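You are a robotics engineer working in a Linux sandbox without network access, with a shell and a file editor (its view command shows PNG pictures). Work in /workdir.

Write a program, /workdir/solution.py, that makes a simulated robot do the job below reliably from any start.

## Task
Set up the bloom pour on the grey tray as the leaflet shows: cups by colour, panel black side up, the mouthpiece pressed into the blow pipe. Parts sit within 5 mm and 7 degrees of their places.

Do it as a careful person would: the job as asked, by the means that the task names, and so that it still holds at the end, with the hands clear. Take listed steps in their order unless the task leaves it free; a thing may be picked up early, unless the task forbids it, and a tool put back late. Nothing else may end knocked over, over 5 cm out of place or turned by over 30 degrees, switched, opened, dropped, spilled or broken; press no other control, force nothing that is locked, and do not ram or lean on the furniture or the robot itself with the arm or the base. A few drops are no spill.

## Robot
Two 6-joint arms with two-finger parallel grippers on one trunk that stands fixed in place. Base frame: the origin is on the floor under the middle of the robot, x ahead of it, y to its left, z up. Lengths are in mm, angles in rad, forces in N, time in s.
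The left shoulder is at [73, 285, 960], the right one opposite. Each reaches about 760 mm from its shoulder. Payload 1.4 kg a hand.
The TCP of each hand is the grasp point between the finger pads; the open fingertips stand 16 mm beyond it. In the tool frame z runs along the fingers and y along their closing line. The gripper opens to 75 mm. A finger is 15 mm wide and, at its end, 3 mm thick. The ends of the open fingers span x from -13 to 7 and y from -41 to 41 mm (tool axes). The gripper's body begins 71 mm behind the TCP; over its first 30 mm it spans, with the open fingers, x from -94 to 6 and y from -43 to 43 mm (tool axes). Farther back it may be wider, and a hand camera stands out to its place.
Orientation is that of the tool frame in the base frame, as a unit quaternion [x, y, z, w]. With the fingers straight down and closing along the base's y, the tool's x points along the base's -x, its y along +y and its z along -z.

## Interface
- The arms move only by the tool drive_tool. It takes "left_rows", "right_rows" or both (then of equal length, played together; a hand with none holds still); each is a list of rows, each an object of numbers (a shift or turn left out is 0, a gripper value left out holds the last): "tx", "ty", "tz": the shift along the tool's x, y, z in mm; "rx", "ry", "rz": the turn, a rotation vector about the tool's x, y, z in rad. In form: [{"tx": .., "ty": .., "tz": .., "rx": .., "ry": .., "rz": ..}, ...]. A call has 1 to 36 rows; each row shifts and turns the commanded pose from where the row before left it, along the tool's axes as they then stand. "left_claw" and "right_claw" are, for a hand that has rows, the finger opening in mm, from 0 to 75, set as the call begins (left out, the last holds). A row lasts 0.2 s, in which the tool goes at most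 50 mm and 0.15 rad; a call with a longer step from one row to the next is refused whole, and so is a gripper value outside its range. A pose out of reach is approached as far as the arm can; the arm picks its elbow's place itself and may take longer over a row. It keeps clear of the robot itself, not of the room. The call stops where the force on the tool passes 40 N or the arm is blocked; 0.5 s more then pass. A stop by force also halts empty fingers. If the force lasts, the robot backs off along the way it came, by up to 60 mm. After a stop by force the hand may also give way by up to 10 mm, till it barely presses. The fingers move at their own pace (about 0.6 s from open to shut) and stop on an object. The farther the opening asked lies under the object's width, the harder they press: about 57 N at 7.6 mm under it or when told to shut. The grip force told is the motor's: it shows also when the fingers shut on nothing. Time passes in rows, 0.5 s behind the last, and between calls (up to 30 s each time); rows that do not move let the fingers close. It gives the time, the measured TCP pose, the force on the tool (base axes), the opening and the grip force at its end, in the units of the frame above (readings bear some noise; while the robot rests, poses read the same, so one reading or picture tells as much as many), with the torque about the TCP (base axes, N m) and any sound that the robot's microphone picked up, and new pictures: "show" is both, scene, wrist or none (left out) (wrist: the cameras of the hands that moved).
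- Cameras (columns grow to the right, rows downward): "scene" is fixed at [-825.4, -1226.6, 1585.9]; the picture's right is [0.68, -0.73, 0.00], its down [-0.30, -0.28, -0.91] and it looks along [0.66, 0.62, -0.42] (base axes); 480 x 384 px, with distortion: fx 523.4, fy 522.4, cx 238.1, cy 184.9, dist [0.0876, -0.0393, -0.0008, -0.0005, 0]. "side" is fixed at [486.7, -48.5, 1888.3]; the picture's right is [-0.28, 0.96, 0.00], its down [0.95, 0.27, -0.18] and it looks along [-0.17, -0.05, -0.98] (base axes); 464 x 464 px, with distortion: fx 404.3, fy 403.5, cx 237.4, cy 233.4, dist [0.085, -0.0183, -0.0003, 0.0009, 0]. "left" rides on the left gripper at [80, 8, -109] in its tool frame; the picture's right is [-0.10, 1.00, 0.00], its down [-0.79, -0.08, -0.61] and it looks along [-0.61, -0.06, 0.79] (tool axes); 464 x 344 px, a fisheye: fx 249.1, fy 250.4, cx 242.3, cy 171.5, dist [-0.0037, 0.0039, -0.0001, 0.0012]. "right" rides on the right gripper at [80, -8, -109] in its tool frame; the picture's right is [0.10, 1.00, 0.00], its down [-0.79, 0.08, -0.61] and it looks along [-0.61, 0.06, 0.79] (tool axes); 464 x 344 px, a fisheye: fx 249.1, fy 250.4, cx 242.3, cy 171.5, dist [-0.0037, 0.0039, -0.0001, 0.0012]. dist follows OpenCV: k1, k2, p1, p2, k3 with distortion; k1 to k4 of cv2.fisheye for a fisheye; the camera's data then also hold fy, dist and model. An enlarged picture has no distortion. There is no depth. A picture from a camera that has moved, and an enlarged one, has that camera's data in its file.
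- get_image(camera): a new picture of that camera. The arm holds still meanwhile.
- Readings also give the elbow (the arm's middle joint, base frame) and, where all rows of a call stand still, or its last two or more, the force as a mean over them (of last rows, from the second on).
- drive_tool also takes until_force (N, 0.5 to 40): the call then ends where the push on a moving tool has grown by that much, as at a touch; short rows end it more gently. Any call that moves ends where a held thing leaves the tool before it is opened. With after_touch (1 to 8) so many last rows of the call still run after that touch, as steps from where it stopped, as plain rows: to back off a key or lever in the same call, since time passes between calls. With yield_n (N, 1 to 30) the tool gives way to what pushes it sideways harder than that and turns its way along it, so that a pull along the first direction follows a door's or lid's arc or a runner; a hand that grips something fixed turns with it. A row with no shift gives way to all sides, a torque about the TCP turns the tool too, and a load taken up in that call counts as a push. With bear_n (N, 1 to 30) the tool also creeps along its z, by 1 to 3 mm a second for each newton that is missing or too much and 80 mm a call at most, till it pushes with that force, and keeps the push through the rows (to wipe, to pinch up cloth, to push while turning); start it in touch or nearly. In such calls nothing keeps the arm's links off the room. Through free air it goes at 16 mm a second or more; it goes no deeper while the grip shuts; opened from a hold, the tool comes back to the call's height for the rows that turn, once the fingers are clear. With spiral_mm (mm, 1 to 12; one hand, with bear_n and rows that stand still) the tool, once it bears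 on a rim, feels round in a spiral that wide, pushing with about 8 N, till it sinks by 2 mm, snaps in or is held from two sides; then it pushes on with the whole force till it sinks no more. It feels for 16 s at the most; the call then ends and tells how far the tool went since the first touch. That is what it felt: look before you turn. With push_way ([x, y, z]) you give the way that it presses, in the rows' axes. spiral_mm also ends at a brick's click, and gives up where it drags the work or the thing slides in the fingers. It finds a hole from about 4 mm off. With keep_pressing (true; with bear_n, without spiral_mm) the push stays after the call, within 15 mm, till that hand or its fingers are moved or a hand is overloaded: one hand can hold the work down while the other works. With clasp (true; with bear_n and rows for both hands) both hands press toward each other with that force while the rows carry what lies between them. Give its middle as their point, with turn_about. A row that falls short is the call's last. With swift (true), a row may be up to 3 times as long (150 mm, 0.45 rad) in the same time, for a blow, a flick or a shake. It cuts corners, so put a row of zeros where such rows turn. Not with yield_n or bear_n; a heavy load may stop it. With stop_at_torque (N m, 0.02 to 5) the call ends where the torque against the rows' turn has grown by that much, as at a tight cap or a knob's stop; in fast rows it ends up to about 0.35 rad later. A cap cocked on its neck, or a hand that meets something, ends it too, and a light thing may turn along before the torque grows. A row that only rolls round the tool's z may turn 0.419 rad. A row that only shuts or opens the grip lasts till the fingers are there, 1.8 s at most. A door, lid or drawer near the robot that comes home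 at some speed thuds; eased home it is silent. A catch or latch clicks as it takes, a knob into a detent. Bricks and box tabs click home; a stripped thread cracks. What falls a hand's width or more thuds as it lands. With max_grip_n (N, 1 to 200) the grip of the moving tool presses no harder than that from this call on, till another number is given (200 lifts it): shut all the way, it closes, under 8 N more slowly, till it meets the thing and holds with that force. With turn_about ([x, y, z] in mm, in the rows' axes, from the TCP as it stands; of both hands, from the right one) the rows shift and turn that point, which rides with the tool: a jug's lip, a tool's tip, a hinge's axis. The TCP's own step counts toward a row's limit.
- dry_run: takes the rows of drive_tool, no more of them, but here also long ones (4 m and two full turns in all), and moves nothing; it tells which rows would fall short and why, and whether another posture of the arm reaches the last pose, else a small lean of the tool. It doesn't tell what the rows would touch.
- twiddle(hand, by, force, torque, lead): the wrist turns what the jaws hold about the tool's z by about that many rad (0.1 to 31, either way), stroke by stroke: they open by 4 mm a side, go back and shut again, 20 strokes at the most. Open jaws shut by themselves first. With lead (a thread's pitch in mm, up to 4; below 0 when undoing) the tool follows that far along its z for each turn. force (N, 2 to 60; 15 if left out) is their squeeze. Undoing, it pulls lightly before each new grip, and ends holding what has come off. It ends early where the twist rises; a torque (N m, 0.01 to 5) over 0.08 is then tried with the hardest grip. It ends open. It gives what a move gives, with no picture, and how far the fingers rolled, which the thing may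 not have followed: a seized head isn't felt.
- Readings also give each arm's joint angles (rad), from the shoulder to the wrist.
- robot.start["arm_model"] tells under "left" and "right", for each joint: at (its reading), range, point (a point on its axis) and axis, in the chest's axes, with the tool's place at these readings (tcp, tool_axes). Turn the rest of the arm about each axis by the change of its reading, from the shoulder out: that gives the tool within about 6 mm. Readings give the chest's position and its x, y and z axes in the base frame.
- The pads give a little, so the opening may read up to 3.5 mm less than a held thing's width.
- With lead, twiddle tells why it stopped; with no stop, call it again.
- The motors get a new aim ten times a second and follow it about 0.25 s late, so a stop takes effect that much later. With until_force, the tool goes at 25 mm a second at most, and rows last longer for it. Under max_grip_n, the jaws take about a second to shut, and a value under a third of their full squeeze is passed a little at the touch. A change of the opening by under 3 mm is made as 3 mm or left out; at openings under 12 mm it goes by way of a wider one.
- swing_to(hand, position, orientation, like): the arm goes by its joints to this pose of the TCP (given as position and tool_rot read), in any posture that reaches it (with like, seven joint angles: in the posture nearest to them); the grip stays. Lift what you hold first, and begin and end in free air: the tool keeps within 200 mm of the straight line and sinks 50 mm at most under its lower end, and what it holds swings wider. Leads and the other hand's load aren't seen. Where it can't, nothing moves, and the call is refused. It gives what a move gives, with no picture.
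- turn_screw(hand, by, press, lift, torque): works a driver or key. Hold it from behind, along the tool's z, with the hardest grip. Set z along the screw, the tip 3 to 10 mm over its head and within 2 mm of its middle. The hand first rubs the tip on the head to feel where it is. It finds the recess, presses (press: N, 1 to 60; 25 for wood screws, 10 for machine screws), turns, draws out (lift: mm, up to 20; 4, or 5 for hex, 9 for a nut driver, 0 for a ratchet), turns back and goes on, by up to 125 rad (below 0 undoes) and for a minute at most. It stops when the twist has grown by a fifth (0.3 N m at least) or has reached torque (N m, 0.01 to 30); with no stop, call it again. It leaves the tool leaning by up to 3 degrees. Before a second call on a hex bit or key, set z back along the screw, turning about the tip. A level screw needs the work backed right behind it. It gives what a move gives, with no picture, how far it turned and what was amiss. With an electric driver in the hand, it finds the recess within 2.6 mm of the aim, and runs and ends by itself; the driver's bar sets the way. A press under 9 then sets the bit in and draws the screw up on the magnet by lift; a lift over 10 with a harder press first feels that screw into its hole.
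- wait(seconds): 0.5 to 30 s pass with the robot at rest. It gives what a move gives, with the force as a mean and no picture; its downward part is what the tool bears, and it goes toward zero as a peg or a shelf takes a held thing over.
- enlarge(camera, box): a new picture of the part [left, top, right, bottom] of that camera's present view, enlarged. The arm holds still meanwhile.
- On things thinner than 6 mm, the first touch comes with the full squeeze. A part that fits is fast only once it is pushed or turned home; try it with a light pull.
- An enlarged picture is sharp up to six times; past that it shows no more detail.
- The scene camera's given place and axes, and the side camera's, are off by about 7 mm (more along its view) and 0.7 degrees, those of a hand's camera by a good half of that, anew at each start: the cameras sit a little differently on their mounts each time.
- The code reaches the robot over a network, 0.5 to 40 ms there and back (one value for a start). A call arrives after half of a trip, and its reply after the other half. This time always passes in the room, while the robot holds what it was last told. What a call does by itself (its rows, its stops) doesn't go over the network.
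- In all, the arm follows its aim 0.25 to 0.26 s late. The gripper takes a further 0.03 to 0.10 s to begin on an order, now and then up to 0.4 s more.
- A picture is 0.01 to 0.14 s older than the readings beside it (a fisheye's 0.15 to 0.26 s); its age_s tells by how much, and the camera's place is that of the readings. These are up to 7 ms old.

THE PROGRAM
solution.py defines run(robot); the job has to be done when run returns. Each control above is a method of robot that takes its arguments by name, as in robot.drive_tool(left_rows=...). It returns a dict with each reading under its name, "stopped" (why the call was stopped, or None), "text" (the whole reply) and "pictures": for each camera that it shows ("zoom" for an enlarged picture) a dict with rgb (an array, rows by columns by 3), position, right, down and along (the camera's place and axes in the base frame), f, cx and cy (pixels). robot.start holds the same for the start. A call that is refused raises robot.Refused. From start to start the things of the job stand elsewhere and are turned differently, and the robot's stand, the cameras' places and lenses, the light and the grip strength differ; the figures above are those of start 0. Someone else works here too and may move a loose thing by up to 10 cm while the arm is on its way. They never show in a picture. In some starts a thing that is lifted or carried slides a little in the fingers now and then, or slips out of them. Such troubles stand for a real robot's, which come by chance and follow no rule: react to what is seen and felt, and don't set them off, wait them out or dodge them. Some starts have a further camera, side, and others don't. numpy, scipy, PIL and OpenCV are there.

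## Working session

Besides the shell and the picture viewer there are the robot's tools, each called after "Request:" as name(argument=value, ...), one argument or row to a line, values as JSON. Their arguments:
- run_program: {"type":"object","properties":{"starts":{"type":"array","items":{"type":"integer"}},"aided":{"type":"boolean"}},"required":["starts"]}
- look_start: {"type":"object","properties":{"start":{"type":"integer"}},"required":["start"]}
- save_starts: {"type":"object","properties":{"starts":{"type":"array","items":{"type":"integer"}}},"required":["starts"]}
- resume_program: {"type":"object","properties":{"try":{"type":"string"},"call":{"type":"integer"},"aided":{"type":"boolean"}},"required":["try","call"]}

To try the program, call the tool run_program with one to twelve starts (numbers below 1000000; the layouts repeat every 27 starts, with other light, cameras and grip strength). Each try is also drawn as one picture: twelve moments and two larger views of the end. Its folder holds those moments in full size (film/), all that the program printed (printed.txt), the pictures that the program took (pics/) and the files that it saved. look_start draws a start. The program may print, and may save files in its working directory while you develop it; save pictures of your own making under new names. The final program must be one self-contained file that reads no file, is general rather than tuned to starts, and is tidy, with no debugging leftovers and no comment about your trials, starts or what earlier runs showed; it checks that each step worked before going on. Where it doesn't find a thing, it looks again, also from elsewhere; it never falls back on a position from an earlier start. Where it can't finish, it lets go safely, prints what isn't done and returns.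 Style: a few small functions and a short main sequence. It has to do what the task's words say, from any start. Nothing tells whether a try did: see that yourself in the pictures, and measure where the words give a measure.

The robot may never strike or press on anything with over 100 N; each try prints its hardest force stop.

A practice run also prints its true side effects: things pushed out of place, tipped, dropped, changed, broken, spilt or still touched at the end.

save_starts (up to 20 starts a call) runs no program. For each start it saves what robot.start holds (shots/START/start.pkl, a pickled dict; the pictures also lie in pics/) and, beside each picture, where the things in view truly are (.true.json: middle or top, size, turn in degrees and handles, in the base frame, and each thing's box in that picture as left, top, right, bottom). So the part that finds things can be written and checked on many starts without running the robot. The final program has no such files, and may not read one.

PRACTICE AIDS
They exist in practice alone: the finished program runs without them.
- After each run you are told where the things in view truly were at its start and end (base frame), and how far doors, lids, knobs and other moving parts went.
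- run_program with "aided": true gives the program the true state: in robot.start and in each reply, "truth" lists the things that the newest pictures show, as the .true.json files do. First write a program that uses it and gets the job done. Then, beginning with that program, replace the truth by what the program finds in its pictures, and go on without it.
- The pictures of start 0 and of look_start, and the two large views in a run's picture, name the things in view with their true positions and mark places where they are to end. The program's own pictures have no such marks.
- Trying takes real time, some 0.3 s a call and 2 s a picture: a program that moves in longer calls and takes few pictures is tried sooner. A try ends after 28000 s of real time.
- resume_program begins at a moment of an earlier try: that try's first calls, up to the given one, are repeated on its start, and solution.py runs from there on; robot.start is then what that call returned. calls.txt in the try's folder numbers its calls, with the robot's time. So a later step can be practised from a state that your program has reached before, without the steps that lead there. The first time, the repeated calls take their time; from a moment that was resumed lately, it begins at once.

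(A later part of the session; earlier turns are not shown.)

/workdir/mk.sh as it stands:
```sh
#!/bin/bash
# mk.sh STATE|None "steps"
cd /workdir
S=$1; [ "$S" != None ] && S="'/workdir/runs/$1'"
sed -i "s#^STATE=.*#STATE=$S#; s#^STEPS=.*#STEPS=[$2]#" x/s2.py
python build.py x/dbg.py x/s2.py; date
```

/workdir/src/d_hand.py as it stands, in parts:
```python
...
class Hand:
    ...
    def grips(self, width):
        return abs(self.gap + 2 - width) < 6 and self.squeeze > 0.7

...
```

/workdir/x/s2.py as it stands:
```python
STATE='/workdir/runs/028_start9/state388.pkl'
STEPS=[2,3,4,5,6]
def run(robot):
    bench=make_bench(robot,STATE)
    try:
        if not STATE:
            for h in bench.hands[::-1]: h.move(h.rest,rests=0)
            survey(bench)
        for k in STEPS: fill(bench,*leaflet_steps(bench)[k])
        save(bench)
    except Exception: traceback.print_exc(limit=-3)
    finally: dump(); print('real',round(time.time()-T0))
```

```bash
cd /workdir && cat src/f_find.py src/h_work.py src/i_main.py
```

```text
# ---------------------------------------------------------------- looking, and finding the tray and the parts

def find_tray(bench, hand):
    """Finds the tray under the hand, and so gives the arm's model its first correction."""
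    for position, yaw in (((220, -200, 40), -20), ((280, -260, 50), -40), ((200, -120, 50), 0)):
        hand.move(hand.own(position, yaw, 0))
        hand.find_fingers()
        view, offsets, guesses = hand.picture(), grid_offsets(140, 180, 5), []
        for turned in turn(2, np.radians(np.arange(-12, 13, 3))):
            scores = match_scores(view, placed(bench.marks.outline(view.pose[:3, 3])[::4], turned), 3, offsets)
            guesses.append((scores.max(), shift(offsets[scores.argmax()]) @ turned))
        pose = max(guesses, key=lambda guess: guess[0])[1]
        for _ in range(2):
            fit = Fit([view], bench.marks, pose, doubt(20, 5), (), WIDE)
            pose = fit.pose
        if fit.seen > 150 and fit.share > 0.55:
            weight, camera = np.linalg.inv(doubt(3, 1)), inverse(pose) @ view.pose
            for k in range(4):
                hand.learn(weight, weight @ step_between(np.eye(4), hand.camera @ inverse(camera)), doubt(8 / 2 ** k, 3 / 2 ** k))
            hand.calibrate([view], bench.marks, (), FIT_NOISE)
            return
    raise Trouble("the tray was not found")


def look(bench, hand, points=np.zeros((0, 3))):
    """A picture, and an enlargement of the points if it shows them; both correct the arm's model."""
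    views = [hand.picture()]
    if len(shown := points[views[0].holds(views[0].pixels(points), -10)]) > 1:
        views.append(hand.picture(shown))
    for view in views:
        view.screens += [solid.at(inverse(view.pose)) for solid in bench.robot_parts(hand)]
    bench.follow_loads()
    hand.calibrate(views, bench.marks, bench.solids(), FIT_NOISE)
    bench.follow_loads()
    standing = [thing for thing in bench.things if thing.kind in (CUP, POT, BOTTLE) and thing.steady]
    hand.calibrate(views[:1], together(standing), bench.solids(*standing) + bench.fixtures, doubt(0.8, 0.15))
    for view in views:
        view.pose = hand.camera
    bench.follow_loads()
    return views


def together(things):
    shape = Shape()
    for thing in things:
        shape.add(thing.shape, thing.pose)
    return shape


SIGHT = np.array([-0.34, 0.0, 0.94])


def go_to_see(bench, hand, points, distance, earlier=(), *without):
    """Takes the hand to where it sees the points and the tray well, away from the places of earlier views."""
    middle = np.mean(points, 0)
    turns = np.array([pointing(yaw, pitch) for yaw in ALL_ROUND for pitch in np.radians((-30, -15, 0, 15, 30, 45))])
    poses = np.vstack([shift(middle) @ turns @ shift(-share * distance * SIGHT - hand.mount[:3, 3]) for share in (0.85, 1, 1.2)])
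    poses = poses[bench.slack(hand, poses, hand.gap, bench.obstacles(hand)) > 10]
    marks, solids, costs = bench.marks.outline(900 * Z)[::12, POINT], bench.solids(*without) + bench.robot_parts(hand), []
    for pose in poses:
        hand.lens.pose = pose @ hand.mount
        eye = hand.lens.pose[:3, 3]
        shown, tray = (np.mean(hand.lens.shows(each, 10) & ~hidden(each, eye, solids, 0)) for each in (points, marks))
        sameness = sum(np.exp(-np.linalg.norm(eye - view.pose[:3, 3]) / 90) for view in earlier)
        effort = np.linalg.norm(step_between(hand.pose, pose) * np.repeat((1, 150), 3)) / 1500
        slant = 1 - unit(eye - middle)[2]
        costs.append(2 * sameness + effort + 2 * slant + np.linalg.norm(eye - middle) / distance - 2 * min(0.4, tray) - 3 * shown)
    for pose in poses[np.argsort(costs)[:5]]:
        try:
            bench.travel(hand, pose)
        except NoWay:
            continue
        return
    raise NoWay(f"the {hand.side} arm finds no place to look from")


def look_over(bench, hand, spot, half, earlier, *without):
    """A picture of a square of the board."""
    go_to_see(bench, hand, patch(spot, half), 220 + half, earlier, *without)
    return look(bench, hand)[0]


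def patch(middle, half):
    return grid_offsets(half, half, half / 2) + (*middle[:2], 20)


def explore(bench, hand):
    """Calibrates the arm over the tray, and returns views of its side of the board."""
    find_tray(bench, hand)
    views = []
    for x, y in ((0, 0), (0, 60), (-60, 290), (60, 290), (-60, 310), (80, 310)):
        views.append(look_over(bench, hand, (x, y * hand.sign), 105, views))
    bench.park(hand)
    return views


TILE = 45


def within_sight(views, point):
    return [view for view in views if np.linalg.norm(view.pose[:3, 3] - point) < 520]


def likely_poses(views, shape, tiles, yaws, others):
    """For each tile and yaw the pose where the shape matches the views best; the best come first."""
    offsets, guesses = grid_offsets(TILE // 2 - 1, TILE // 2 - 1, 3), []
    for tile, yaw in itertools.product(tiles, yaws):
        pose, scores = shift(tile) @ turn(2, yaw), np.zeros(len(offsets))
        for view in within_sight(views, tile):
            edges = visible_edges(view, shape, pose, others)
            sparse = edges[::len(edges) // 60 + 1]
            if len(edges):
                scores += match_scores(view, placed(sparse, pose), 2, offsets) * len(edges) / len(sparse)
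        guesses.append((-scores.max(), shift(offsets[scores.argmax()]) @ pose))
    return [pose for _, pose in sorted(guesses, key=lambda guess: guess[0])]


def search(bench, views, kind, shape, tiles, count, *without):
    """The poses of up to `count` upright things of a shape, apart from the things already known."""
    others, tried, found = bench.solids(*without), [np.full(3, np.inf)], []
    taken = [thing.pose[:3, 3] for thing in bench.things if thing not in without]
    yaws = np.arange(0, np.pi, np.pi / 5) if kind in (PANEL, STICK) else [0]
    for pose in likely_poses(views, shape, tiles, yaws, others):
        if len(tried) <= 2 * count + 6 and np.linalg.norm(np.array(tried) - pose[:3, 3], axis=1).min() > 9:
            tried.append(pose[:3, 3])
            near = within_sight(views, pose[:3, 3])
            fit = Fit(near, shape, pose, doubt((5, 5, 0.5), (0.3, 0.3, 15)), others)
            fit = Fit(near, shape, fit.pose, doubt((5, 5, 0.5), (0.3, 0.3, 15)), others)
            match = pose_scores(near, shape, fit.pose, np.zeros((1, 6)), others, 0.5)[0]
            if fit.seen > 60 and fit.share > 0.55 and match > 0.28 * fit.expected:
                found.append((match * fit.share, upright(fit.pose)))
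    poses = []
    for _, pose in sorted(found, key=lambda each: -each[0]):
        if len(poses) < count and all(np.linalg.norm(pose[:3, 3] - spot) > 22 for spot in taken):
            poses.append(pose)
            taken.append(pose[:3, 3])
    return poses


LID_COLOURS = {"yellow": (0.9, 0.9, 0.2), "pink": (0.85, 0.2, 0.45), "purple": (0.4, 0.25, 0.75),
               "white": (1, 1, 1), "black": (0.2, 0.2, 0.2)}


def lid_colour(bench, views, cup):
    """The colour of the lid's middle against its white rim, from the views that glint least."""
    ratios = []
    for view in within_sight(views, cup.pose[:3, 3]):
        circles = [carry(cup.pose, radius * spokes(24) + 50 * Z) for radius in (15.5, 22)]
        shown = view.shows(circles[1]) & ~hidden(circles[1], view.pose[:3, 3], bench.solids(cup), 1)
        if shown.mean() > 0.6:
            middle, rim = (np.median(view.colours(view.pixels(circle[shown])), 0) for circle in circles)
            ratios.append(middle / rim)
    return np.percentile(ratios, 25, axis=0) if ratios else np.full(3, 0.6)


def with_slot_found(views, pose, others):
    """The pose of a cup, turned to where the views from above show its slot."""
    steps = np.outer(np.radians(sorted(range(-90, 90, 3), key=abs)), np.r_[0, 0, 0, Z])
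    steep = [view for view in views if unit(view.pose[:3, 3] - carry(pose, [50 * Z])[0])[2] > 0.3]
    return pose @ moved_by(steps[pose_scores(steep, slot_shape(), pose, steps, others, 0.8).argmax()])


def name_cups(bench, views):
    cups = bench.all(CUP)
    colours = np.array([lid_colour(bench, views, cup) for cup in cups])
    for k, paint in zip(*linear_sum_assignment(((colours[:, None] - list(LID_COLOURS.values())) ** 2).sum(2))):
        cup = cups[k]
        cup.paint = list(LID_COLOURS)[paint]
        cup.shape = cup_shape(cup.paint, slot=True)
        cup.put(with_slot_found(within_sight(views, cup.pose[:3, 3]), cup.pose, bench.solids(cup)))


def reconcile(bench, views):
    """Lets the views and the things found in them correct each other."""
    landmarks = together(bench.things).add(bench.marks)
    for view in views:
        if (fit := Fit([view], landmarks, np.eye(4), doubt(2, 0.4), bench.holders)).good:
            view.pose = inverse(fit.pose) @ view.pose
    for thing in bench.things:
        near = within_sight(views, thing.pose[:3, 3])
        if (fit := Fit(near, thing.shape, thing.pose, doubt((2, 2, 0.2), (0.2, 0.2, 4)), bench.solids(thing))).good:
            thing.put(upright(fit.pose))


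def find_things(bench, views, tiles):
    """Adds the things that are still missing, as far as the views show them; tells whether all are there."""
    for kind in KINDS * 2:
        if (missing := kind.count - len(bench.all(kind))):
            shape = Shape().add(kind.shape).add(kind.holder or Shape())
            height = -min((solid.low[2] for solid in shape.solids))
            for pose in search(bench, views, kind, kind.shape if height else shape, tiles + height * Z, missing):
                bench.add(Thing(kind, pose))
            reconcile(bench, views)
    return all(len(bench.all(kind)) == kind.count for kind in KINDS)


def survey(bench):
    """Finds the tray and every part, with more views of the board for as long as a part is missing."""
    views = [view for hand in bench.hands for view in explore(bench, hand)]
    tiles = grid_offsets(4 * TILE, 10 * TILE, TILE)
    beside_tray = tiles[np.abs(tiles[:, 1]) > 150]
    for y in (380, 230, 300, 80, None):
        if find_things(bench, views, beside_tray if y == 380 else tiles):
            name_cups(bench, views)
            bench.unexplored = []
            return
        for hand in bench.hands if y else ():
            for x in (-100, 100):
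                views.append(look_over(bench, hand, (x, y * hand.sign), 70, views))
            bench.park(hand)
    raise Trouble("not found: " + ", ".join(kind.name for kind in KINDS if len(bench.all(kind)) < kind.count))


# ---------------------------------------------------------------- keeping track of the parts

def outline_points(thing):
    return carry(thing.pose, thing.kind.skin)


def refit(bench, views, thing):
    """Measures a resting thing anew, near where it was; returns the fit."""
    others, wobble = bench.solids(thing) + bench.fixtures, thing.kind.wobble
    fit = best_fit(views, thing.shape, thing.pose, doubt((2.5, 2.5, 1), (wobble, wobble, 5)), others)
    if fit.good and thing.kind is CUP:
        turned = with_slot_found(views, fit.pose, others)
        fit = Fit(views, thing.shape, turned, doubt(1, (0.2, 0.2, 4)), others)
    if fit.good:
        thing.put(fit.pose)
        thing.steady = True
    return fit


def measure_hold(bench, views, hand):
    """Measures how the thing sits in the fingers; it can slide along the pads and swing about their line."""
    thing = hand.held
    squeeze = np.diag([1, 0.95 if thing.kind is POT else 1, 1, 1])
    shape = Shape().add(thing.shape, squeeze @ hand.hold)
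    spread = doubt(3, 1.2) if thing.kind is PANEL else doubt((1.5, 0.6, 1.5), (0.8, 2.5, 1))
    fit = best_fit(views, shape, hand.pose, spread, bench.solids(thing) + bench.fixtures)
    if fit.seen > 20 and fit.share > 0.35:
        hand.hold = inverse(hand.pose) @ fit.pose @ hand.hold
        thing.put(hand.pose @ hand.hold)
    return fit


def relocate(bench, thing):
    """Looks for a thing that is not where it was: around that place first, then all over the board."""
    last, views, thing.steady = thing.pose[:3, 3] * (1, 1, 0), [], False
    height = 55 if thing.kind is PANEL else 0
    bench.unexplored = [Solid(box(last - (130, 130, 0), last + (130, 130, height + np.ptp(thing.kind.corners[:, 2]))))]
    tiles = grid_offsets(4 * TILE, 10 * TILE, TILE)
    tiles[:, 2] = height or ground_height(tiles)
    hands = sorted(bench.hands, key=lambda hand: -hand.sign * last[1])
    looks = [(hands[0], last)] * 3 + [(hand, (x, y * hand.sign)) for hand in hands for y in (300, 60) for x in (-70, 70)]
    for count, (hand, spot) in enumerate(looks):
        bench.park(bench.other(hand))
        views.append(look_over(bench, hand, spot, 100, views, thing))
        near = tiles[np.linalg.norm(tiles - last, axis=1) < (170 if count < 3 else 1000)]
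        shape = cup_shape(thing.paint) if thing.kind is CUP else thing.shape
        for pose in search(bench, views, thing.kind, shape, near, 1, thing) if count else ():
            thing.put(pose)
            thing.place, bench.unexplored = None, []
            refit(bench, views, thing)
            return
    raise Lost(f"the {thing} was not found again")
# ---------------------------------------------------------------- taking and putting down

def check_around(bench, hand, thing):
    """Measures the thing and its neighbours; where one has been moved, finds it and gives up the plan."""
    planned = thing.pose
    views = look(bench, hand, outline_points(thing))
    gone = [] if refit(bench, views, thing).good else [thing]
    for other in bench.things:
        if other is not thing and other.kind.holder is None and np.linalg.norm(other.pose[:3, 3] - planned[:3, 3]) < 200:
            fit = best_fit(views[:1], other.shape, other.pose, doubt(1.5, 0.5), bench.solids(other) + bench.fixtures)
            if fit.expected > 70 and fit.share < 0.35:
                gone.append(other)
    for each in gone:
        relocate(bench, each)
    step = step_between(planned, thing.pose)
    if gone or np.linalg.norm(step[:2]) > 8 or abs(step[5]) > 0.2:
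        raise Trouble(f"things have been moved near the {thing}")


def withdraw(hand, pose, kind):
    """Takes the open fingers by way of a pose straight back from a thing."""
    hand.creep(pose)
    hand.creep(pose @ shift(-0.5 * kind.back * Z))
    hand.move(pose @ shift(-kind.back * Z), pace=12)


def take_hold(hand, kind, entry, grasp):
    """Shuts the fingers at the grasp. That would crack a thin pot, so there they are set and wedged down its taper."""
    if kind is not POT:
        if hand.creep(grasp, 1.5):
            hand.grip(0, kind.force)
    elif hand.creep(entry, 1.5):
        hand.grip(kind.width + 4)
        hand.grip(kind.width)
        for _ in range(16):
            height = hand.pose[2, 3] - grasp[2, 3]
            if hand.squeeze >= kind.force or height < -6:
                break
            hand.nudge(hand.angles_for(raised(grasp, height - 2.2)), rows=6)
        hand.slacken()


def pick(bench, leg):
    hand, thing, kind = leg.hand, leg.thing, leg.thing.kind
    bench.park(bench.other(hand))
    hand.grip(kind.opening)
    bench.travel(hand, thing.pose @ leg.come @ shift(-kind.back * Z))
    check_around(bench, hand, thing)
    hand.creep(thing.pose @ leg.come @ shift((5 - kind.back) * Z))
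    if hand.creep(thing.pose @ leg.come, 2) and refit(bench, [hand.picture(outline_points(thing))], thing).good:
        take_hold(hand, kind, thing.pose @ leg.come, thing.pose @ leg.take)
    if not hand.grips(kind.width):
        hand.grip(kind.opening)
        withdraw(hand, thing.pose @ leg.come, kind)
        raise Trouble(f"the fingers did not get hold of the {thing}")
    along_pads = step_between(hand.pose, thing.pose @ leg.take) * (1, 0, 1, 0, 1, 0)
    hand.held, hand.hold, thing.steady = thing, moved_by(along_pads) @ inverse(leg.grasp), False
    lifted = raised(hand.pose, kind.lift)
    if not hand.creep(raised(lifted, -12)) or hand.move(lifted, rests=0):
        raise Trouble(f"the {thing} was not lifted")


def watcher_for(bench, hand):
    """The hand whose camera shows the held thing: the panel lies edge-on to that of its own hand."""
    if hand.held.kind is not PANEL:
        return hand
    bench.follow_loads()
    go_to_see(bench, bench.other(hand), outline_points(hand.held), 300, (), hand.held)
    return bench.other(hand)


def look_over_place(bench, hand, watcher, place):
    """Measures the held thing and what is to take it."""
    thing = hand.held
    bench.follow_loads()
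    mouth = carry(place.pose, 14 * spokes(8) + place.depth * Z)
    views = look(bench, watcher, np.vstack([outline_points(thing), mouth]))
    if place.base:
        refit(bench, views, place.base)
    if not measure_hold(bench, views, hand).share > 0.35:
        raise Trouble(f"the {thing} is not seen in the fingers")


def press_home(hand, place):
    """Feels for the mouth and pushes the held thing along its place's axis till it sinks no more."""
    way = -(inverse(hand.pose) @ place.pose)[:3, 2]
    hand.play([hand.aim] * 8, bear_n=28, spiral_mm=3, push_way=way.tolist())
    dbg('  PRESS', hand.reply['text'][:200], hand.reply['text'][-600:], (inverse(place.pose) @ hand.pose @ hand.hold)[:3, 3])
    hand.aim = hand.motor_angles()
    hand.slacken()
    return (inverse(place.pose) @ hand.pose @ hand.hold)[2, 3] < place.depth / 2


def put(bench, leg):
    hand, thing, kind, place = leg.hand, leg.thing, leg.thing.kind, leg.place
    posture = leg.leave @ inverse(leg.grasp)

    def goal(height):
        return raised(place.pose @ posture @ inverse(hand.hold), height)

    def lower(height, tolerance=3.0, on_the_way=3.0):
        return hand.creep(goal(height), tolerance, hand.hold[:3, 3], on_the_way)

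    bench.travel(hand, goal(place.depth + HOVER))
    watcher = watcher_for(bench, hand)
    for _ in range(4):
        look_over_place(bench, hand, watcher, place)
        lower(place.depth + 5, 1.5)
        look_over_place(bench, hand, watcher, place)
        lower(place.depth + 2, place.tolerance)
        if kind is MOUTHPIECE and place.base and press_home(hand, place):
            break
        if lower(max(0, place.depth - 6), 2 * place.tolerance, 1.5 * place.tolerance) and lower(-1):
            break
        lower(place.depth + HOVER)
    else:
        raise Trouble(f"the {thing} does not go into its place")
    away = hand.pose @ inverse(leg.leave) @ leg.go
    thing.put(place.pose @ turn(2, heading(posture)))
    hand.grip(kind.release)
    hand.held, thing.place = None, place
    withdraw(hand, away, kind)
    if not refit(bench, look(bench, watcher, outline_points(thing)), thing).good:
        relocate(bench, thing)


def misfit(thing, place):
    """How far (mm) the thing's middle is from its place, and by how much (degrees) it is turned or leans."""
    pose = inverse(place.pose) @ thing.pose
    middle = thing.kind.corners[:, 2].max() / 2 * Z
    turned = (heading(pose) + np.pi / 2) % np.pi - np.pi / 2 if thing.kind.spins == 2 else 0
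    return np.linalg.norm(carry(pose, [middle]) - middle), np.degrees(np.hypot(turned, lean(pose)))


def sits(thing, place):
    return thing.paint == place.paint and bool(np.all(np.less(misfit(thing, place), (3.8, 5.5))))


def next_way(bench, kind, places):
    """The legs for the next thing of a kind; none once all places are filled."""
    things = bench.all(kind)
    free = [thing for thing in things if not any(sits(thing, place) for place in places)]
    empty = [place for place in places if not any(sits(thing, place) for thing in things)]
    astray = [(thing, place) for thing in free for place in empty if thing.paint == place.paint and misfit(thing, place)[0] < 30]
    pairs = astray or [(thing, place) for thing in free for place in empty if thing.paint == place.paint]
    if kind is STICK and pairs and not astray:
        return max((choose(bench, [pair for pair in pairs if pair[1] is place]) for place in empty), key=total)
    return choose(bench, pairs) if pairs else []


def bring(bench, leg):
    """Carries out a leg; where that fails, the grasp is given up and the thing put back or found again."""
    hand, thing = leg.hand, leg.thing
    try:
        pick(bench, leg)
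        put(bench, leg)
    except Trouble as trouble:
        print(trouble)
        thing.shunned[leg.choice] += 6
        if hand.held and has_lost(bench, hand):
            bench.follow_loads()
            hand.held = None
            hand.grip(75)
            relocate(bench, thing)
        elif hand.held:
            put(bench, leg.undone())
    for each in (bench.other(hand), hand):
        bench.park(each)


def has_lost(bench, hand):
    return not hand.grips(hand.held.kind.width) or not measure_hold(bench, look(bench, hand), hand).share > 0.35


def fill(bench, kind, places):
    """Brings the things of one kind to their places."""
    for _ in range(3 * len(places) + 4):
        legs = next_way(bench, kind, places)
        if not legs:
            return
        bring(bench, legs[0])
    raise Trouble(f"not every {kind.name} sits in its place")
# ---------------------------------------------------------------- the job

def leaflet_steps(bench):
    """Each kind of part with its places, in the order of the leaflet."""
    pipe, = bench.all(PIPE)
    return [(CUP, [Place(shift(at), 15, paint=paint) for paint, at in RINGS.items()]),
            (BOTTLE, [Place(shift(BOTTLE_RING), 16.5, 0.7)]),
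            (POT, [Place(shift(at), 10) for at in DISCS]),
            (PANEL, [Place(shift(PANEL_PLACE))]),
            (STICK, [Place(shift(3 * Z) @ turn(2, np.pi / 2), 47, 0.8, cup) for cup in bench.all(CUP)]),
            (PIPE, [Place(shift(SOCKET), 40, 0.8)]),
            (MOUTHPIECE, [Place(shift(128 * Z), 18, 0.6, pipe)])]
```

```bash
cd /workdir && sed -i 's/and self.squeeze > 0.7/and self.squeeze > 0.4/' src/d_hand.py && ./mk.sh 028_start9/state388.pkl 2,3,4,5,6 && cat lg.sh sh2.py
```

```text
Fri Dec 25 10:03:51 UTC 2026
#!/bin/bash
# lg.sh RUN [grep-pattern] : compact debug log
grep -v "#[0-9]* cal" runs/$1/dbg.txt | sed -e 's/\[ */[/g; s/  */ /g; s/ \]/]/g; s/-0\. /0 /g; s/\. / /g; s/\.\]/]/g'
from off import *
import sys
# overlays of the tray marks and logged things on logged views: RUN cols scale idx...
LOG=pickle.load(open(sys.argv[1]+'/log.pkl','rb'))[0]
marks=tray_shape()[0]; K={k.name:k for k in (CUP,BOTTLE,POT,PANEL,STICK,PIPE,MOUTHPIECE)}
k=float(sys.argv[3]); ims=[]
for i in [int(a) for a in sys.argv[4:]]:
    l=LOG[i]; v=logview(l); kk=k*464/v.rgb.shape[1]
    th=[]
    for n,p,pose in l['things']:
        t=Thing(K[n],pose)
        if p: t.shape=cup_shape(p,True)
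        th.append(t)
    sol=[s for t in th for s in t.solids]
    im=draw(v,visible_edges(v,marks,np.eye(4),sol)[:,POINT],kk,(0,0,255),r=0.7)
    for t in th:
        e=visible_edges(v,t.shape,t.pose,[s for o in th if o is not t for s in o.solids])
        draw(v,carry(t.pose,e[:,POINT]),kk,(0,255,0),im,0.7)
    im=im[::-1,::-1].copy(); cv2.putText(im,f"{i} {l['tag'][:40]}",(3,14),0,0.5,(0,255,255),1); ims.append(im)
mont(ims,'v/a.png',int(sys.argv[2]),1)
```

Request:
resume_program(
  try="028_start9",
  call=388,
)

```text
start 9: the program ran to its end; ended at 781 s after 222 calls; force stops 0; side effects: bs pot1 broken; picture: runs/039_start9/film.png
truly, at the start (base frame, mm): stand pot middle [541.0, 294.0, 759.0], turned -89.0 degrees; stand pot middle [492.0, 412.0, 759.0], turned 180.0 degrees; primed oval panel middle [317.0, 352.0, 787.0], turned -90.0 degrees; mixing stick middle [533.0, -145.0, 794.0], turned 0.0 degrees; lidded black paint cup middle [342.0, -258.0, 754.0], turned -90.0 degrees; lidded white paint cup middle [267.0, -338.0, 754.0], turned -90.0 degrees; stand pot middle [437.0, -250.0, 759.0], turned -80.0 degrees; lidded pink paint cup middle [267.0, -258.0, 754.0], turned -90.0 degrees; mixing stick middle [533.0, -268.0, 794.0], turned 0.0 degrees; mixing stick middle [533.0, -186.0, 794.0], turned 0.0 degrees; lidded yellow paint cup middle [267.0, -178.0, 754.0], turned -90.0 degrees; mixing stick middle [533.0, -309.0, 794.0], turned 0.0 degrees; lidded purple paint cup middle [342.0, -178.0, 754.0], turned -90.0 degrees; activator bottle middle [334.0, -327.0, 771.0], turned -96.0 degrees; short blow pipe middle [427.0, -345.0, 802.0], turned 180.0 degrees; mixing stick middle [533.0, -227.0, 794.0], turned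 0.0 degrees
truly, at the end (base frame, mm): stand pot middle [548.0, 294.0, 759.0], turned -89.0 degrees; stand pot middle [310.0, -5.0, 764.0], turned 135.0 degrees; primed oval panel middle [317.0, 352.0, 787.0], turned -90.0 degrees; mixing stick middle [534.0, -145.0, 794.0], turned 0.0 degrees; lidded black paint cup middle [505.0, 173.0, 759.0], turned -90.0 degrees; lidded white paint cup middle [503.0, 110.0, 759.0], turned 90.0 degrees; stand pot middle [399.0, 48.0, 764.0], turned -35.0 degrees; lidded pink paint cup middle [503.0, -16.0, 759.0], turned 90.0 degrees; mixing stick middle [534.0, -268.0, 794.0], turned 0.0 degrees; mixing stick middle [534.0, -186.0, 794.0], turned 0.0 degrees; lidded yellow paint cup middle [504.0, -80.0, 759.0], turned -90.0 degrees; mixing stick middle [534.0, -309.0, 794.0], turned 0.0 degrees; lidded purple paint cup middle [504.0, 46.0, 759.0], turned -90.0 degrees; activator bottle middle [426.0, 174.0, 776.0], turned 1.0 degrees; short blow pipe middle [427.0, -345.0, 802.0], turned 180.0 degrees; mixing stick middle [534.0, -227.0, 794.0], turned 0.0 degrees
the fingers did not get hold of the pot
Traceback (most recent call last):
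  File "solution.py", line 1509, in check_around
    relocate(bench, each)
    ~~~~~~~~^^^^^^^^^^^^^
  File "solution.py", line 1757, in relocate
    def relocate(b,t): dbg(f'  RELOCATE {t}'); _relocate(b,t); dbg(f'  found {t}',t.pose[:3,3])
                                               ~~~~~~~~~^^^^^
  File "solution.py", line 1381, in relocate
    raise Lost(f"the {thing} was not found again")
<run_path>.Lost: the pot was not found again
real 303
```

```bash
cd /workdir && ./lg.sh 039_start9 | cut -c1-220
```

```text
== call 388 t6 left pot [148.9 247.3] -> [-82 -54 5] cost 8 yaw 0 pitch 10 h 53
 TEXT 390 left joints allow a turn about the tool's z of: [2.094, -2.269]
 grip 75 -> 74.9 0.1N z 306.4
 TEXT 391 left joints allow a turn about the tool's z of: [2.094, -2.094]
 #1 refit pot 459/0.80 [0.4 0.8 0.8 0.1 -0.2 0.7] -> [149.3 248.1 1.1] yaw 1 lean 0.3
 TEXT 394 left joints allow a turn about the tool's z of: [2.094, -2.094]
 TEXT 395 left joints allow a turn about the tool's z of: [2.094, -2.094]
 creep 5mm n2 [1.6 -1.2 1.9] w1.7 f8
 TEXT 396 left joints allow a turn about the tool's z of: [2.094, -2.094]
 TEXT 397 left joints allow a turn about the tool's z of: [2.094, -2.094]
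 TEXT 398 left joints allow a turn about the tool's z of: [2.094, -2.094]
 TEXT 399 left joints allow a turn about the tool's z of: [2.094, -2.094]
 TEXT 400 left joints allow a turn about the tool's z of: [2.094, -2.094]
 TEXT 401 left joints allow a turn about the tool's z of: [2.094, -2.094]
 TEXT 402 left joints allow a turn about the tool's z of: [2.094, -2.094]
 creep 32mm n7 [-1.5 -0.7 -0.9] w2.6 f6
 #2 refit pot 229/0.84 [-1.7 0.3 -1.3 0 0.2 0.3] -> [147.6 248.4 -0.2] yaw 1 lean 0.1
 TEXT 404 left joints allow a turn about the tool's z of: [2.094, -2.094]
 creep 1mm n1 [0.1 -1 0.6] w0.2 f8
 TEXT 406 left joints allow a turn about the tool's z of: [2.094, -2.094]
 grip 70 -> 70.0 0.0N z 68.4
 TEXT 408 left joints allow a turn about the tool's z of: [2.094, -2.094]
 grip 66 -> 66.0 0.2N z 68.4
 TEXT 409 left joints allow a turn about the tool's z of: [2.094, -2.094]
 TEXT 410 left joints allow a turn about the tool's z of: [2.094, -2.094]
 TEXT 411 left joints allow a turn about the tool's z of: [2.094, -2.094]
 TEXT 412 left joints allow a turn about the tool's z of: [2.094, -2.094]
 TEXT 413 left joints allow a turn about the tool's z of: [2.094, -2.094]
 TEXT 414 left joints allow a turn about the tool's z of: [2.094, -2.094]
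 TEXT 415 left joints allow a turn about the tool's z of: [2.094, -2.094]
 TEXT 416 left joints allow a turn about the tool's z of: [2.094, -2.094]
 TEXT 417 left joints allow a turn about the tool's z of: [2.094, -2.094]
 TEXT 417 heard: crack
 TEXT 418 left joints allow a turn about the tool's z of: [2.094, -2.094]
 TEXT 419 left joints allow a turn about the tool's z of: [2.094, -2.094]
 TEXT 420 left joints allow a turn about the tool's z of: [2.094, -2.094]
 TEXT 421 left joints allow a turn about the tool's z of: [2.094, -2.094]
 TEXT 422 left joints allow a turn about the tool's z of: [2.094, -2.094]
 TEXT 423 left joints allow a turn about the tool's z of: [2.094, -2.094]
 TEXT 424 left joints allow a turn about the tool's z of: [2.094, -2.094]
 took 65.3 0.3N z 46
 TEXT 427 left joints allow a turn about the tool's z of: [2.094, -2.094]
 grip 75 -> 74.9 0.1N z 45.8
 TEXT 428 left joints allow a turn about the tool's z of: [2.094, -2.094]
 TEXT 429 left joints allow a turn about the tool's z of: [2.094, -2.094]
 TEXT 430 left joints allow a turn about the tool's z of: [2.094, -2.094]
 TEXT 431 left joints allow a turn about the tool's z of: [2.094, -2.094]
 creep 22mm n4 [0.6 -0.1 -0] w2.5 f3
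 TEXT 432 left joints allow a turn about the tool's z of: [2.094, -2.094]
 TEXT 433 left joints allow a turn about the tool's z of: [2.094, -2.094]
 TEXT 434 left joints allow a turn about the tool's z of: [2.094, -2.094]
 TEXT 435 left joints allow a turn about the tool's z of: [2.094, -2.094]
 creep 18mm n4 [1 0.6 0.2] w1.2 f9
 TEXT 436 left joints allow a turn about the tool's z of: [2.094, -2.094]
 TEXT 437 left joints allow a turn about the tool's z of: [2.269, -2.269]
== call 437 t73 left pot [100 365.3] -> [-82 -54 5] cost 8 yaw -13 pitch 0 h 53
 TEXT 439 left joints allow a turn about the tool's z of: [2.269, -2.269]
 grip 75 -> 74.9 0.2N z 300.4
 TEXT 440 left joints allow a turn about the tool's z of: [1.571, -2.618]
 #4 refit pot 454/0.73 [-0.1 0.7 1 0.1 -0.2 -1.5] -> [99.9 366 1.2] yaw 1 lean 0.2
 TEXT 443 left joints allow a turn about the tool's z of: [1.571, -2.618]
 TEXT 444 left joints allow a turn about the tool's z of: [1.571, -2.618]
 TEXT 445 left joints allow a turn about the tool's z of: [1.571, -2.618]
 TEXT 446 left joints allow a turn about the tool's z of: [1.571, -2.618]
 creep 6mm n4 [-1.2 0 -3.7] w1.8 f6
 TEXT 447 left joints allow a turn about the tool's z of: [1.571, -2.618]
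 TEXT 448 left joints allow a turn about the tool's z of: [1.571, -2.618]
 TEXT 449 left joints allow a turn about the tool's z of: [1.571, -2.618]
 TEXT 450 left joints allow a turn about the tool's z of: [1.571, -2.618]
 TEXT 451 left joints allow a turn about the tool's z of: [1.571, -2.618]
 creep 26mm n5 [-0.3 0.1 -0.2] w1.1 f2
 #5 refit pot 233/0.82 [-0.6 0.3 -0.9 -0.1 0 -0.5] -> [99.3 366.3 0.3] yaw 0 lean 0.2
 TEXT 453 left joints allow a turn about the tool's z of: [1.571, -2.618]
 creep 1mm n1 [-1.1 -0.4 -0.7] w1.1 f8
 TEXT 455 left joints allow a turn about the tool's z of: [1.571, -2.618]
 grip 70 -> 70.0 0.1N z 67.9
 TEXT 457 left joints allow a turn about the tool's z of: [1.571, -2.618]
 grip 66 -> 65.0 0.1N z 67.9
 TEXT 458 left joints allow a turn about the tool's z of: [1.571, -2.618]
 TEXT 459 left joints allow a turn about the tool's z of: [1.571, -2.618]
 TEXT 460 left joints allow a turn about the tool's z of: [1.571, -2.618]
 TEXT 461 left joints allow a turn about the tool's z of: [1.571, -2.618]
 TEXT 462 left joints allow a turn about the tool's z of: [1.571, -2.618]
 TEXT 463 left joints allow a turn about the tool's z of: [1.571, -2.618]
 TEXT 464 left joints allow a turn about the tool's z of: [1.571, -2.618]
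 TEXT 465 left joints allow a turn about the tool's z of: [1.571, -2.618]
 TEXT 466 left joints allow a turn about the tool's z of: [1.571, -2.618]
 TEXT 467 left joints allow a turn about the tool's z of: [1.571, -2.618]
 TEXT 468 left joints allow a turn about the tool's z of: [1.571, -2.618]
 TEXT 469 left joints allow a turn about the tool's z of: [1.571, -2.618]
 TEXT 470 left joints allow a turn about the tool's z of: [1.571, -2.618]
 TEXT 471 left joints allow a turn about the tool's z of: [1.571, -2.618]
 took 65.3 1.3N z 52
 TEXT 473 left joints allow a turn about the tool's z of: [1.571, -2.618]
 TEXT 474 left joints allow a turn about the tool's z of: [1.571, -2.618]
 TEXT 475 left joints allow a turn about the tool's z of: [1.571, -2.618]
 TEXT 476 left joints allow a turn about the tool's z of: [1.571, -2.618]
 TEXT 477 left joints allow a turn about the tool's z of: [1.571, -2.618]
 TEXT 478 left joints allow a turn about the tool's z of: [1.571, -2.618]
 creep 23mm n6 [-1.4 -0.4 -0.6] w3.8 f4
 TEXT 479 left joints allow a turn about the tool's z of: [1.571, -2.618]
 TEXT 480 left joints allow a turn about the tool's z of: [1.92, -2.269]
 #7 hold 336/0.67 [-0.1 0 -2.2 -0.1 -0.3 -0]
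 TEXT 483 left joints allow a turn about the tool's z of: [1.92, -2.269]
 TEXT 484 left joints allow a turn about the tool's z of: [1.92, -2.269]
 TEXT 485 left joints allow a turn about the tool's z of: [1.92, -2.269]
 TEXT 486 left joints allow a turn about the tool's z of: [1.92, -2.269]
 TEXT 487 left joints allow a turn about the tool's z of: [1.92, -2.269]
 TEXT 488 left joints allow a turn about the tool's z of: [1.92, -2.269]
 TEXT 489 left joints allow a turn about the tool's z of: [1.92, -2.269]
 TEXT 490 left joints allow a turn about the tool's z of: [1.92, -2.269]
 TEXT 491 left joints allow a turn about the tool's z of: [1.92, -2.269]
 creep 17mm n9 [0.3 0.7 -1.8] w2.5 f8
 #9 hold 334/0.66 [0.1 0.1 -0.4 0 -0.1 -0]
 TEXT 494 left joints allow a turn about the tool's z of: [1.92, -2.269]
 creep 1mm n1 [-0.6 1.1 -0.1] w1.3 f9
 TEXT 495 left joints allow a turn about the tool's z of: [1.92, -2.269]
 TEXT 496 left joints allow a turn about the tool's z of: [1.92, -2.269]
 TEXT 497 left joints allow a turn about the tool's z of: [1.92, -2.269]
 creep 8mm n3 [-0.4 1.2 -0.4] w2.4 f2
 TEXT 498 left joints allow a turn about the tool's z of: [1.92, -2.269]
 TEXT 499 left joints allow a turn about the tool's z of: [1.92, -2.269]
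 creep 5mm n2 [-0.8 1.2 2.6] w0.8 f5
 TEXT 501 left joints allow a turn about the tool's z of: [1.92, -2.269]
 grip 75 -> 74.9 0.1N z 56.0
 TEXT 502 left joints allow a turn about the tool's z of: [1.92, -2.269]
 TEXT 503 left joints allow a turn about the tool's z of: [1.92, -2.269]
 TEXT 504 left joints allow a turn about the tool's z of: [1.92, -2.269]
 TEXT 505 left joints allow a turn about the tool's z of: [1.92, -2.269]
 creep 15mm n4 [0.1 -0.4 0.8] w1.8 f6
 TEXT 506 left joints allow a turn about the tool's z of: [1.92, -2.269]
 TEXT 507 left joints allow a turn about the tool's z of: [1.92, -2.269]
 TEXT 508 left joints allow a turn about the tool's z of: [1.92, -2.269]
 TEXT 509 left joints allow a turn about the tool's z of: [1.92, -2.269]
 creep 17mm n4 [-1.1 0.6 -0.6] w2.6 f3
 TEXT 510 left joints allow a turn about the tool's z of: [1.92, -2.269]
 #11 refit pot 474/0.76 [-0.9 1 0.2 -0.1 -0.1 -0.3] -> [-81.9 -52.7 5.2] yaw -45 lean 0.2
 PUT pot misfit [1.4 0.2]
 TEXT 513 left joints allow a turn about the tool's z of: [2.269, -2.269]
== call 513 t155 right pot [44.6 -296.8] -> [6 0 5] cost 9 yaw 2 pitch 20 h 53
 TEXT 515 right joints allow a turn about the tool's z of: [2.269, -2.269]
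 grip 75 -> 74.9 0.0N z 296.7
 TEXT 516 right joints allow a turn about the tool's z of: [2.094, -2.094]
 #13 refit pot 441/0.79 [0.5 -0.5 -0.2 0.1 -0.1 0.4] -> [45.1 -297.3 -0.1] yaw 3 lean 0.1
 TEXT 519 right joints allow a turn about the tool's z of: [2.094, -2.094]
 TEXT 520 right joints allow a turn about the tool's z of: [2.094, -2.094]
 creep 6mm n2 [0.9 0.7 1.3] w1.6 f3
 TEXT 521 right joints allow a turn about the tool's z of: [2.094, -2.094]
 TEXT 522 right joints allow a turn about the tool's z of: [2.094, -2.094]
 TEXT 523 right joints allow a turn about the tool's z of: [2.094, -2.094]
 TEXT 524 right joints allow a turn about the tool's z of: [2.094, -2.094]
 TEXT 525 right joints allow a turn about the tool's z of: [2.094, -2.094]
 TEXT 526 right joints allow a turn about the tool's z of: [2.094, -2.094]
 creep 31mm n6 [1.2 -0.1 0.4] w1.7 f3
 #14 refit pot 232/0.87 [-0.6 -0.1 -0.5 0 0 -0.4] -> [44.6 -297.3 -0.6] yaw 2 lean 0.1
 TEXT 528 right joints allow a turn about the tool's z of: [2.094, -2.094]
 creep 2mm n1 [-1.2 0.3 -1] w0.5 f2
 TEXT 530 right joints allow a turn about the tool's z of: [2.094, -2.094]
 grip 70 -> 70.0 0.0N z 66.4
 TEXT 532 right joints allow a turn about the tool's z of: [2.094, -2.094]
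 grip 66 -> 65.0 0.1N z 66.4
 TEXT 533 right joints allow a turn about the tool's z of: [2.094, -2.094]
 TEXT 534 right joints allow a turn about the tool's z of: [2.094, -2.094]
 TEXT 535 right joints allow a turn about the tool's z of: [2.094, -2.094]
 TEXT 536 right joints allow a turn about the tool's z of: [2.094, -2.094]
 TEXT 537 right joints allow a turn about the tool's z of: [2.094, -2.094]
 TEXT 538 right joints allow a turn about the tool's z of: [2.094, -2.094]
 TEXT 539 right joints allow a turn about the tool's z of: [2.094, -2.094]
 TEXT 540 right joints allow a turn about the tool's z of: [2.094, -2.094]
 TEXT 541 right joints allow a turn about the tool's z of: [2.094, -2.094]
 TEXT 542 right joints allow a turn about the tool's z of: [2.094, -2.094]
 TEXT 543 right joints allow a turn about the tool's z of: [2.094, -2.094]
 TEXT 544 right joints allow a turn about the tool's z of: [2.094, -2.094]
 took 65.3 1.6N z 53
 TEXT 546 right joints allow a turn about the tool's z of: [2.094, -2.094]
 TEXT 547 right joints allow a turn about the tool's z of: [2.094, -2.094]
 TEXT 548 right joints allow a turn about the tool's z of: [2.094, -2.094]
 TEXT 549 right joints allow a turn about the tool's z of: [2.094, -2.094]
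 TEXT 550 right joints allow a turn about the tool's z of: [2.094, -2.094]
 creep 23mm n5 [-1 -0.1 -1.1] w1.0 f4
 TEXT 551 right joints allow a turn about the tool's z of: [2.094, -2.094]
 TEXT 552 right joints allow a turn about the tool's z of: [2.094, -2.094]
 #16 hold 326/0.64 [-0.1 0.2 -1.3 0.1 -0.5 -0.1]
 TEXT 555 right joints allow a turn about the tool's z of: [2.094, -2.094]
 TEXT 556 right joints allow a turn about the tool's z of: [2.094, -2.094]
 TEXT 557 right joints allow a turn about the tool's z of: [2.094, -2.094]
 TEXT 558 right joints allow a turn about the tool's z of: [2.094, -2.094]
 TEXT 559 right joints allow a turn about the tool's z of: [2.094, -2.094]
 TEXT 560 right joints allow a turn about the tool's z of: [2.094, -2.094]
 TEXT 561 right joints allow a turn about the tool's z of: [2.094, -2.094]
 creep 13mm n7 [0.4 0 0.7] w3.6 f6
 #18 hold 335/0.65 [0 0 0 0.1 -0.1 0]
 TEXT 564 right joints allow a turn about the tool's z of: [2.094, -2.094]
 creep 3mm n1 [0 0 0.2] w0.1 f3
 TEXT 565 right joints allow a turn about the tool's z of: [2.094, -2.094]
 TEXT 566 right joints allow a turn about the tool's z of: [2.094, -2.094]
 creep 8mm n2 [-0.5 0.6 -1.8] w1.6 f5
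 TEXT 567 right joints allow a turn about the tool's z of: [2.094, -2.094]
 creep 3mm n1 [1.1 1.1 1] w1.5 f4
 TEXT 569 right joints allow a turn about the tool's z of: [2.094, -2.094]
 grip 75 -> 74.9 0.0N z 57.1
 TEXT 570 right joints allow a turn about the tool's z of: [2.094, -2.094]
 TEXT 571 right joints allow a turn about the tool's z of: [2.094, -2.094]
 TEXT 572 right joints allow a turn about the tool's z of: [2.094, -2.094]
 TEXT 573 right joints allow a turn about the tool's z of: [2.094, -2.094]
 TEXT 574 right joints allow a turn about the tool's z of: [2.094, -2.094]
 creep 15mm n5 [-0.8 -0.6 -2] w1.0 f3
 TEXT 575 right joints allow a turn about the tool's z of: [2.094, -2.094]
 TEXT 576 right joints allow a turn about the tool's z of: [2.094, -2.094]
 TEXT 577 right joints allow a turn about the tool's z of: [2.094, -2.094]
 TEXT 578 right joints allow a turn about the tool's z of: [2.094, -2.094]
 creep 19mm n4 [0.6 1.1 2] w1.7 f8
 TEXT 579 right joints allow a turn about the tool's z of: [2.094, -2.094]
 #20 refit pot 406/0.73 [1.9 0.6 -0.2 0 -0.2 2.4] -> [6.9 1.8 4.8] yaw 47 lean 0.2
 PUT pot misfit [1.9 0.2]
 TEXT 582 right joints allow a turn about the tool's z of: [2.269, -2.094]
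== call 582 t226 left pot [147.6 248.4] -> [-82 54 5] cost 9 yaw 1 pitch 20 h 53
 TEXT 584 left joints allow a turn about the tool's z of: [2.269, -2.269]
 grip 75 -> 74.9 0.1N z 301.0
 TEXT 585 left joints allow a turn about the tool's z of: [2.094, -2.094]
 #22 refit pot 197/0.36 [10.5 -3.2 -2.5 -0.6 0.4 -1.5] -> [147.6 248.4 -0.2] yaw 1 lean 0.1
 RELOCATE pot
 TEXT 588 left joints allow a turn about the tool's z of: [1.047, -2.967]
 TEXT 590 left joints allow a turn about the tool's z of: [0.349, -0.873]
 TEXT 592 left joints allow a turn about the tool's z of: [2.443, -1.745]
 TEXT 594 left joints allow a turn about the tool's z of: [1.92, -2.269]
 TEXT 596 left joints allow a turn about the tool's z of: [1.222, -2.967]
 TEXT 598 left joints allow a turn about the tool's z of: [3.84, -0.349]
 TEXT 600 left joints allow a turn about the tool's z of: [1.396, -0.175]
 TEXT 602 left joints allow a turn about the tool's z of: [2.269, -2.269]
 TEXT 603 right joints allow a turn about the tool's z of: [1.92, -2.443]
 TEXT 605 right joints allow a turn about the tool's z of: [3.665, -0.524]
 TEXT 607 right joints allow a turn about the tool's z of: [2.967, -1.222]
 TEXT 609 right joints allow a turn about the tool's z of: [0.698, -0.349]
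```

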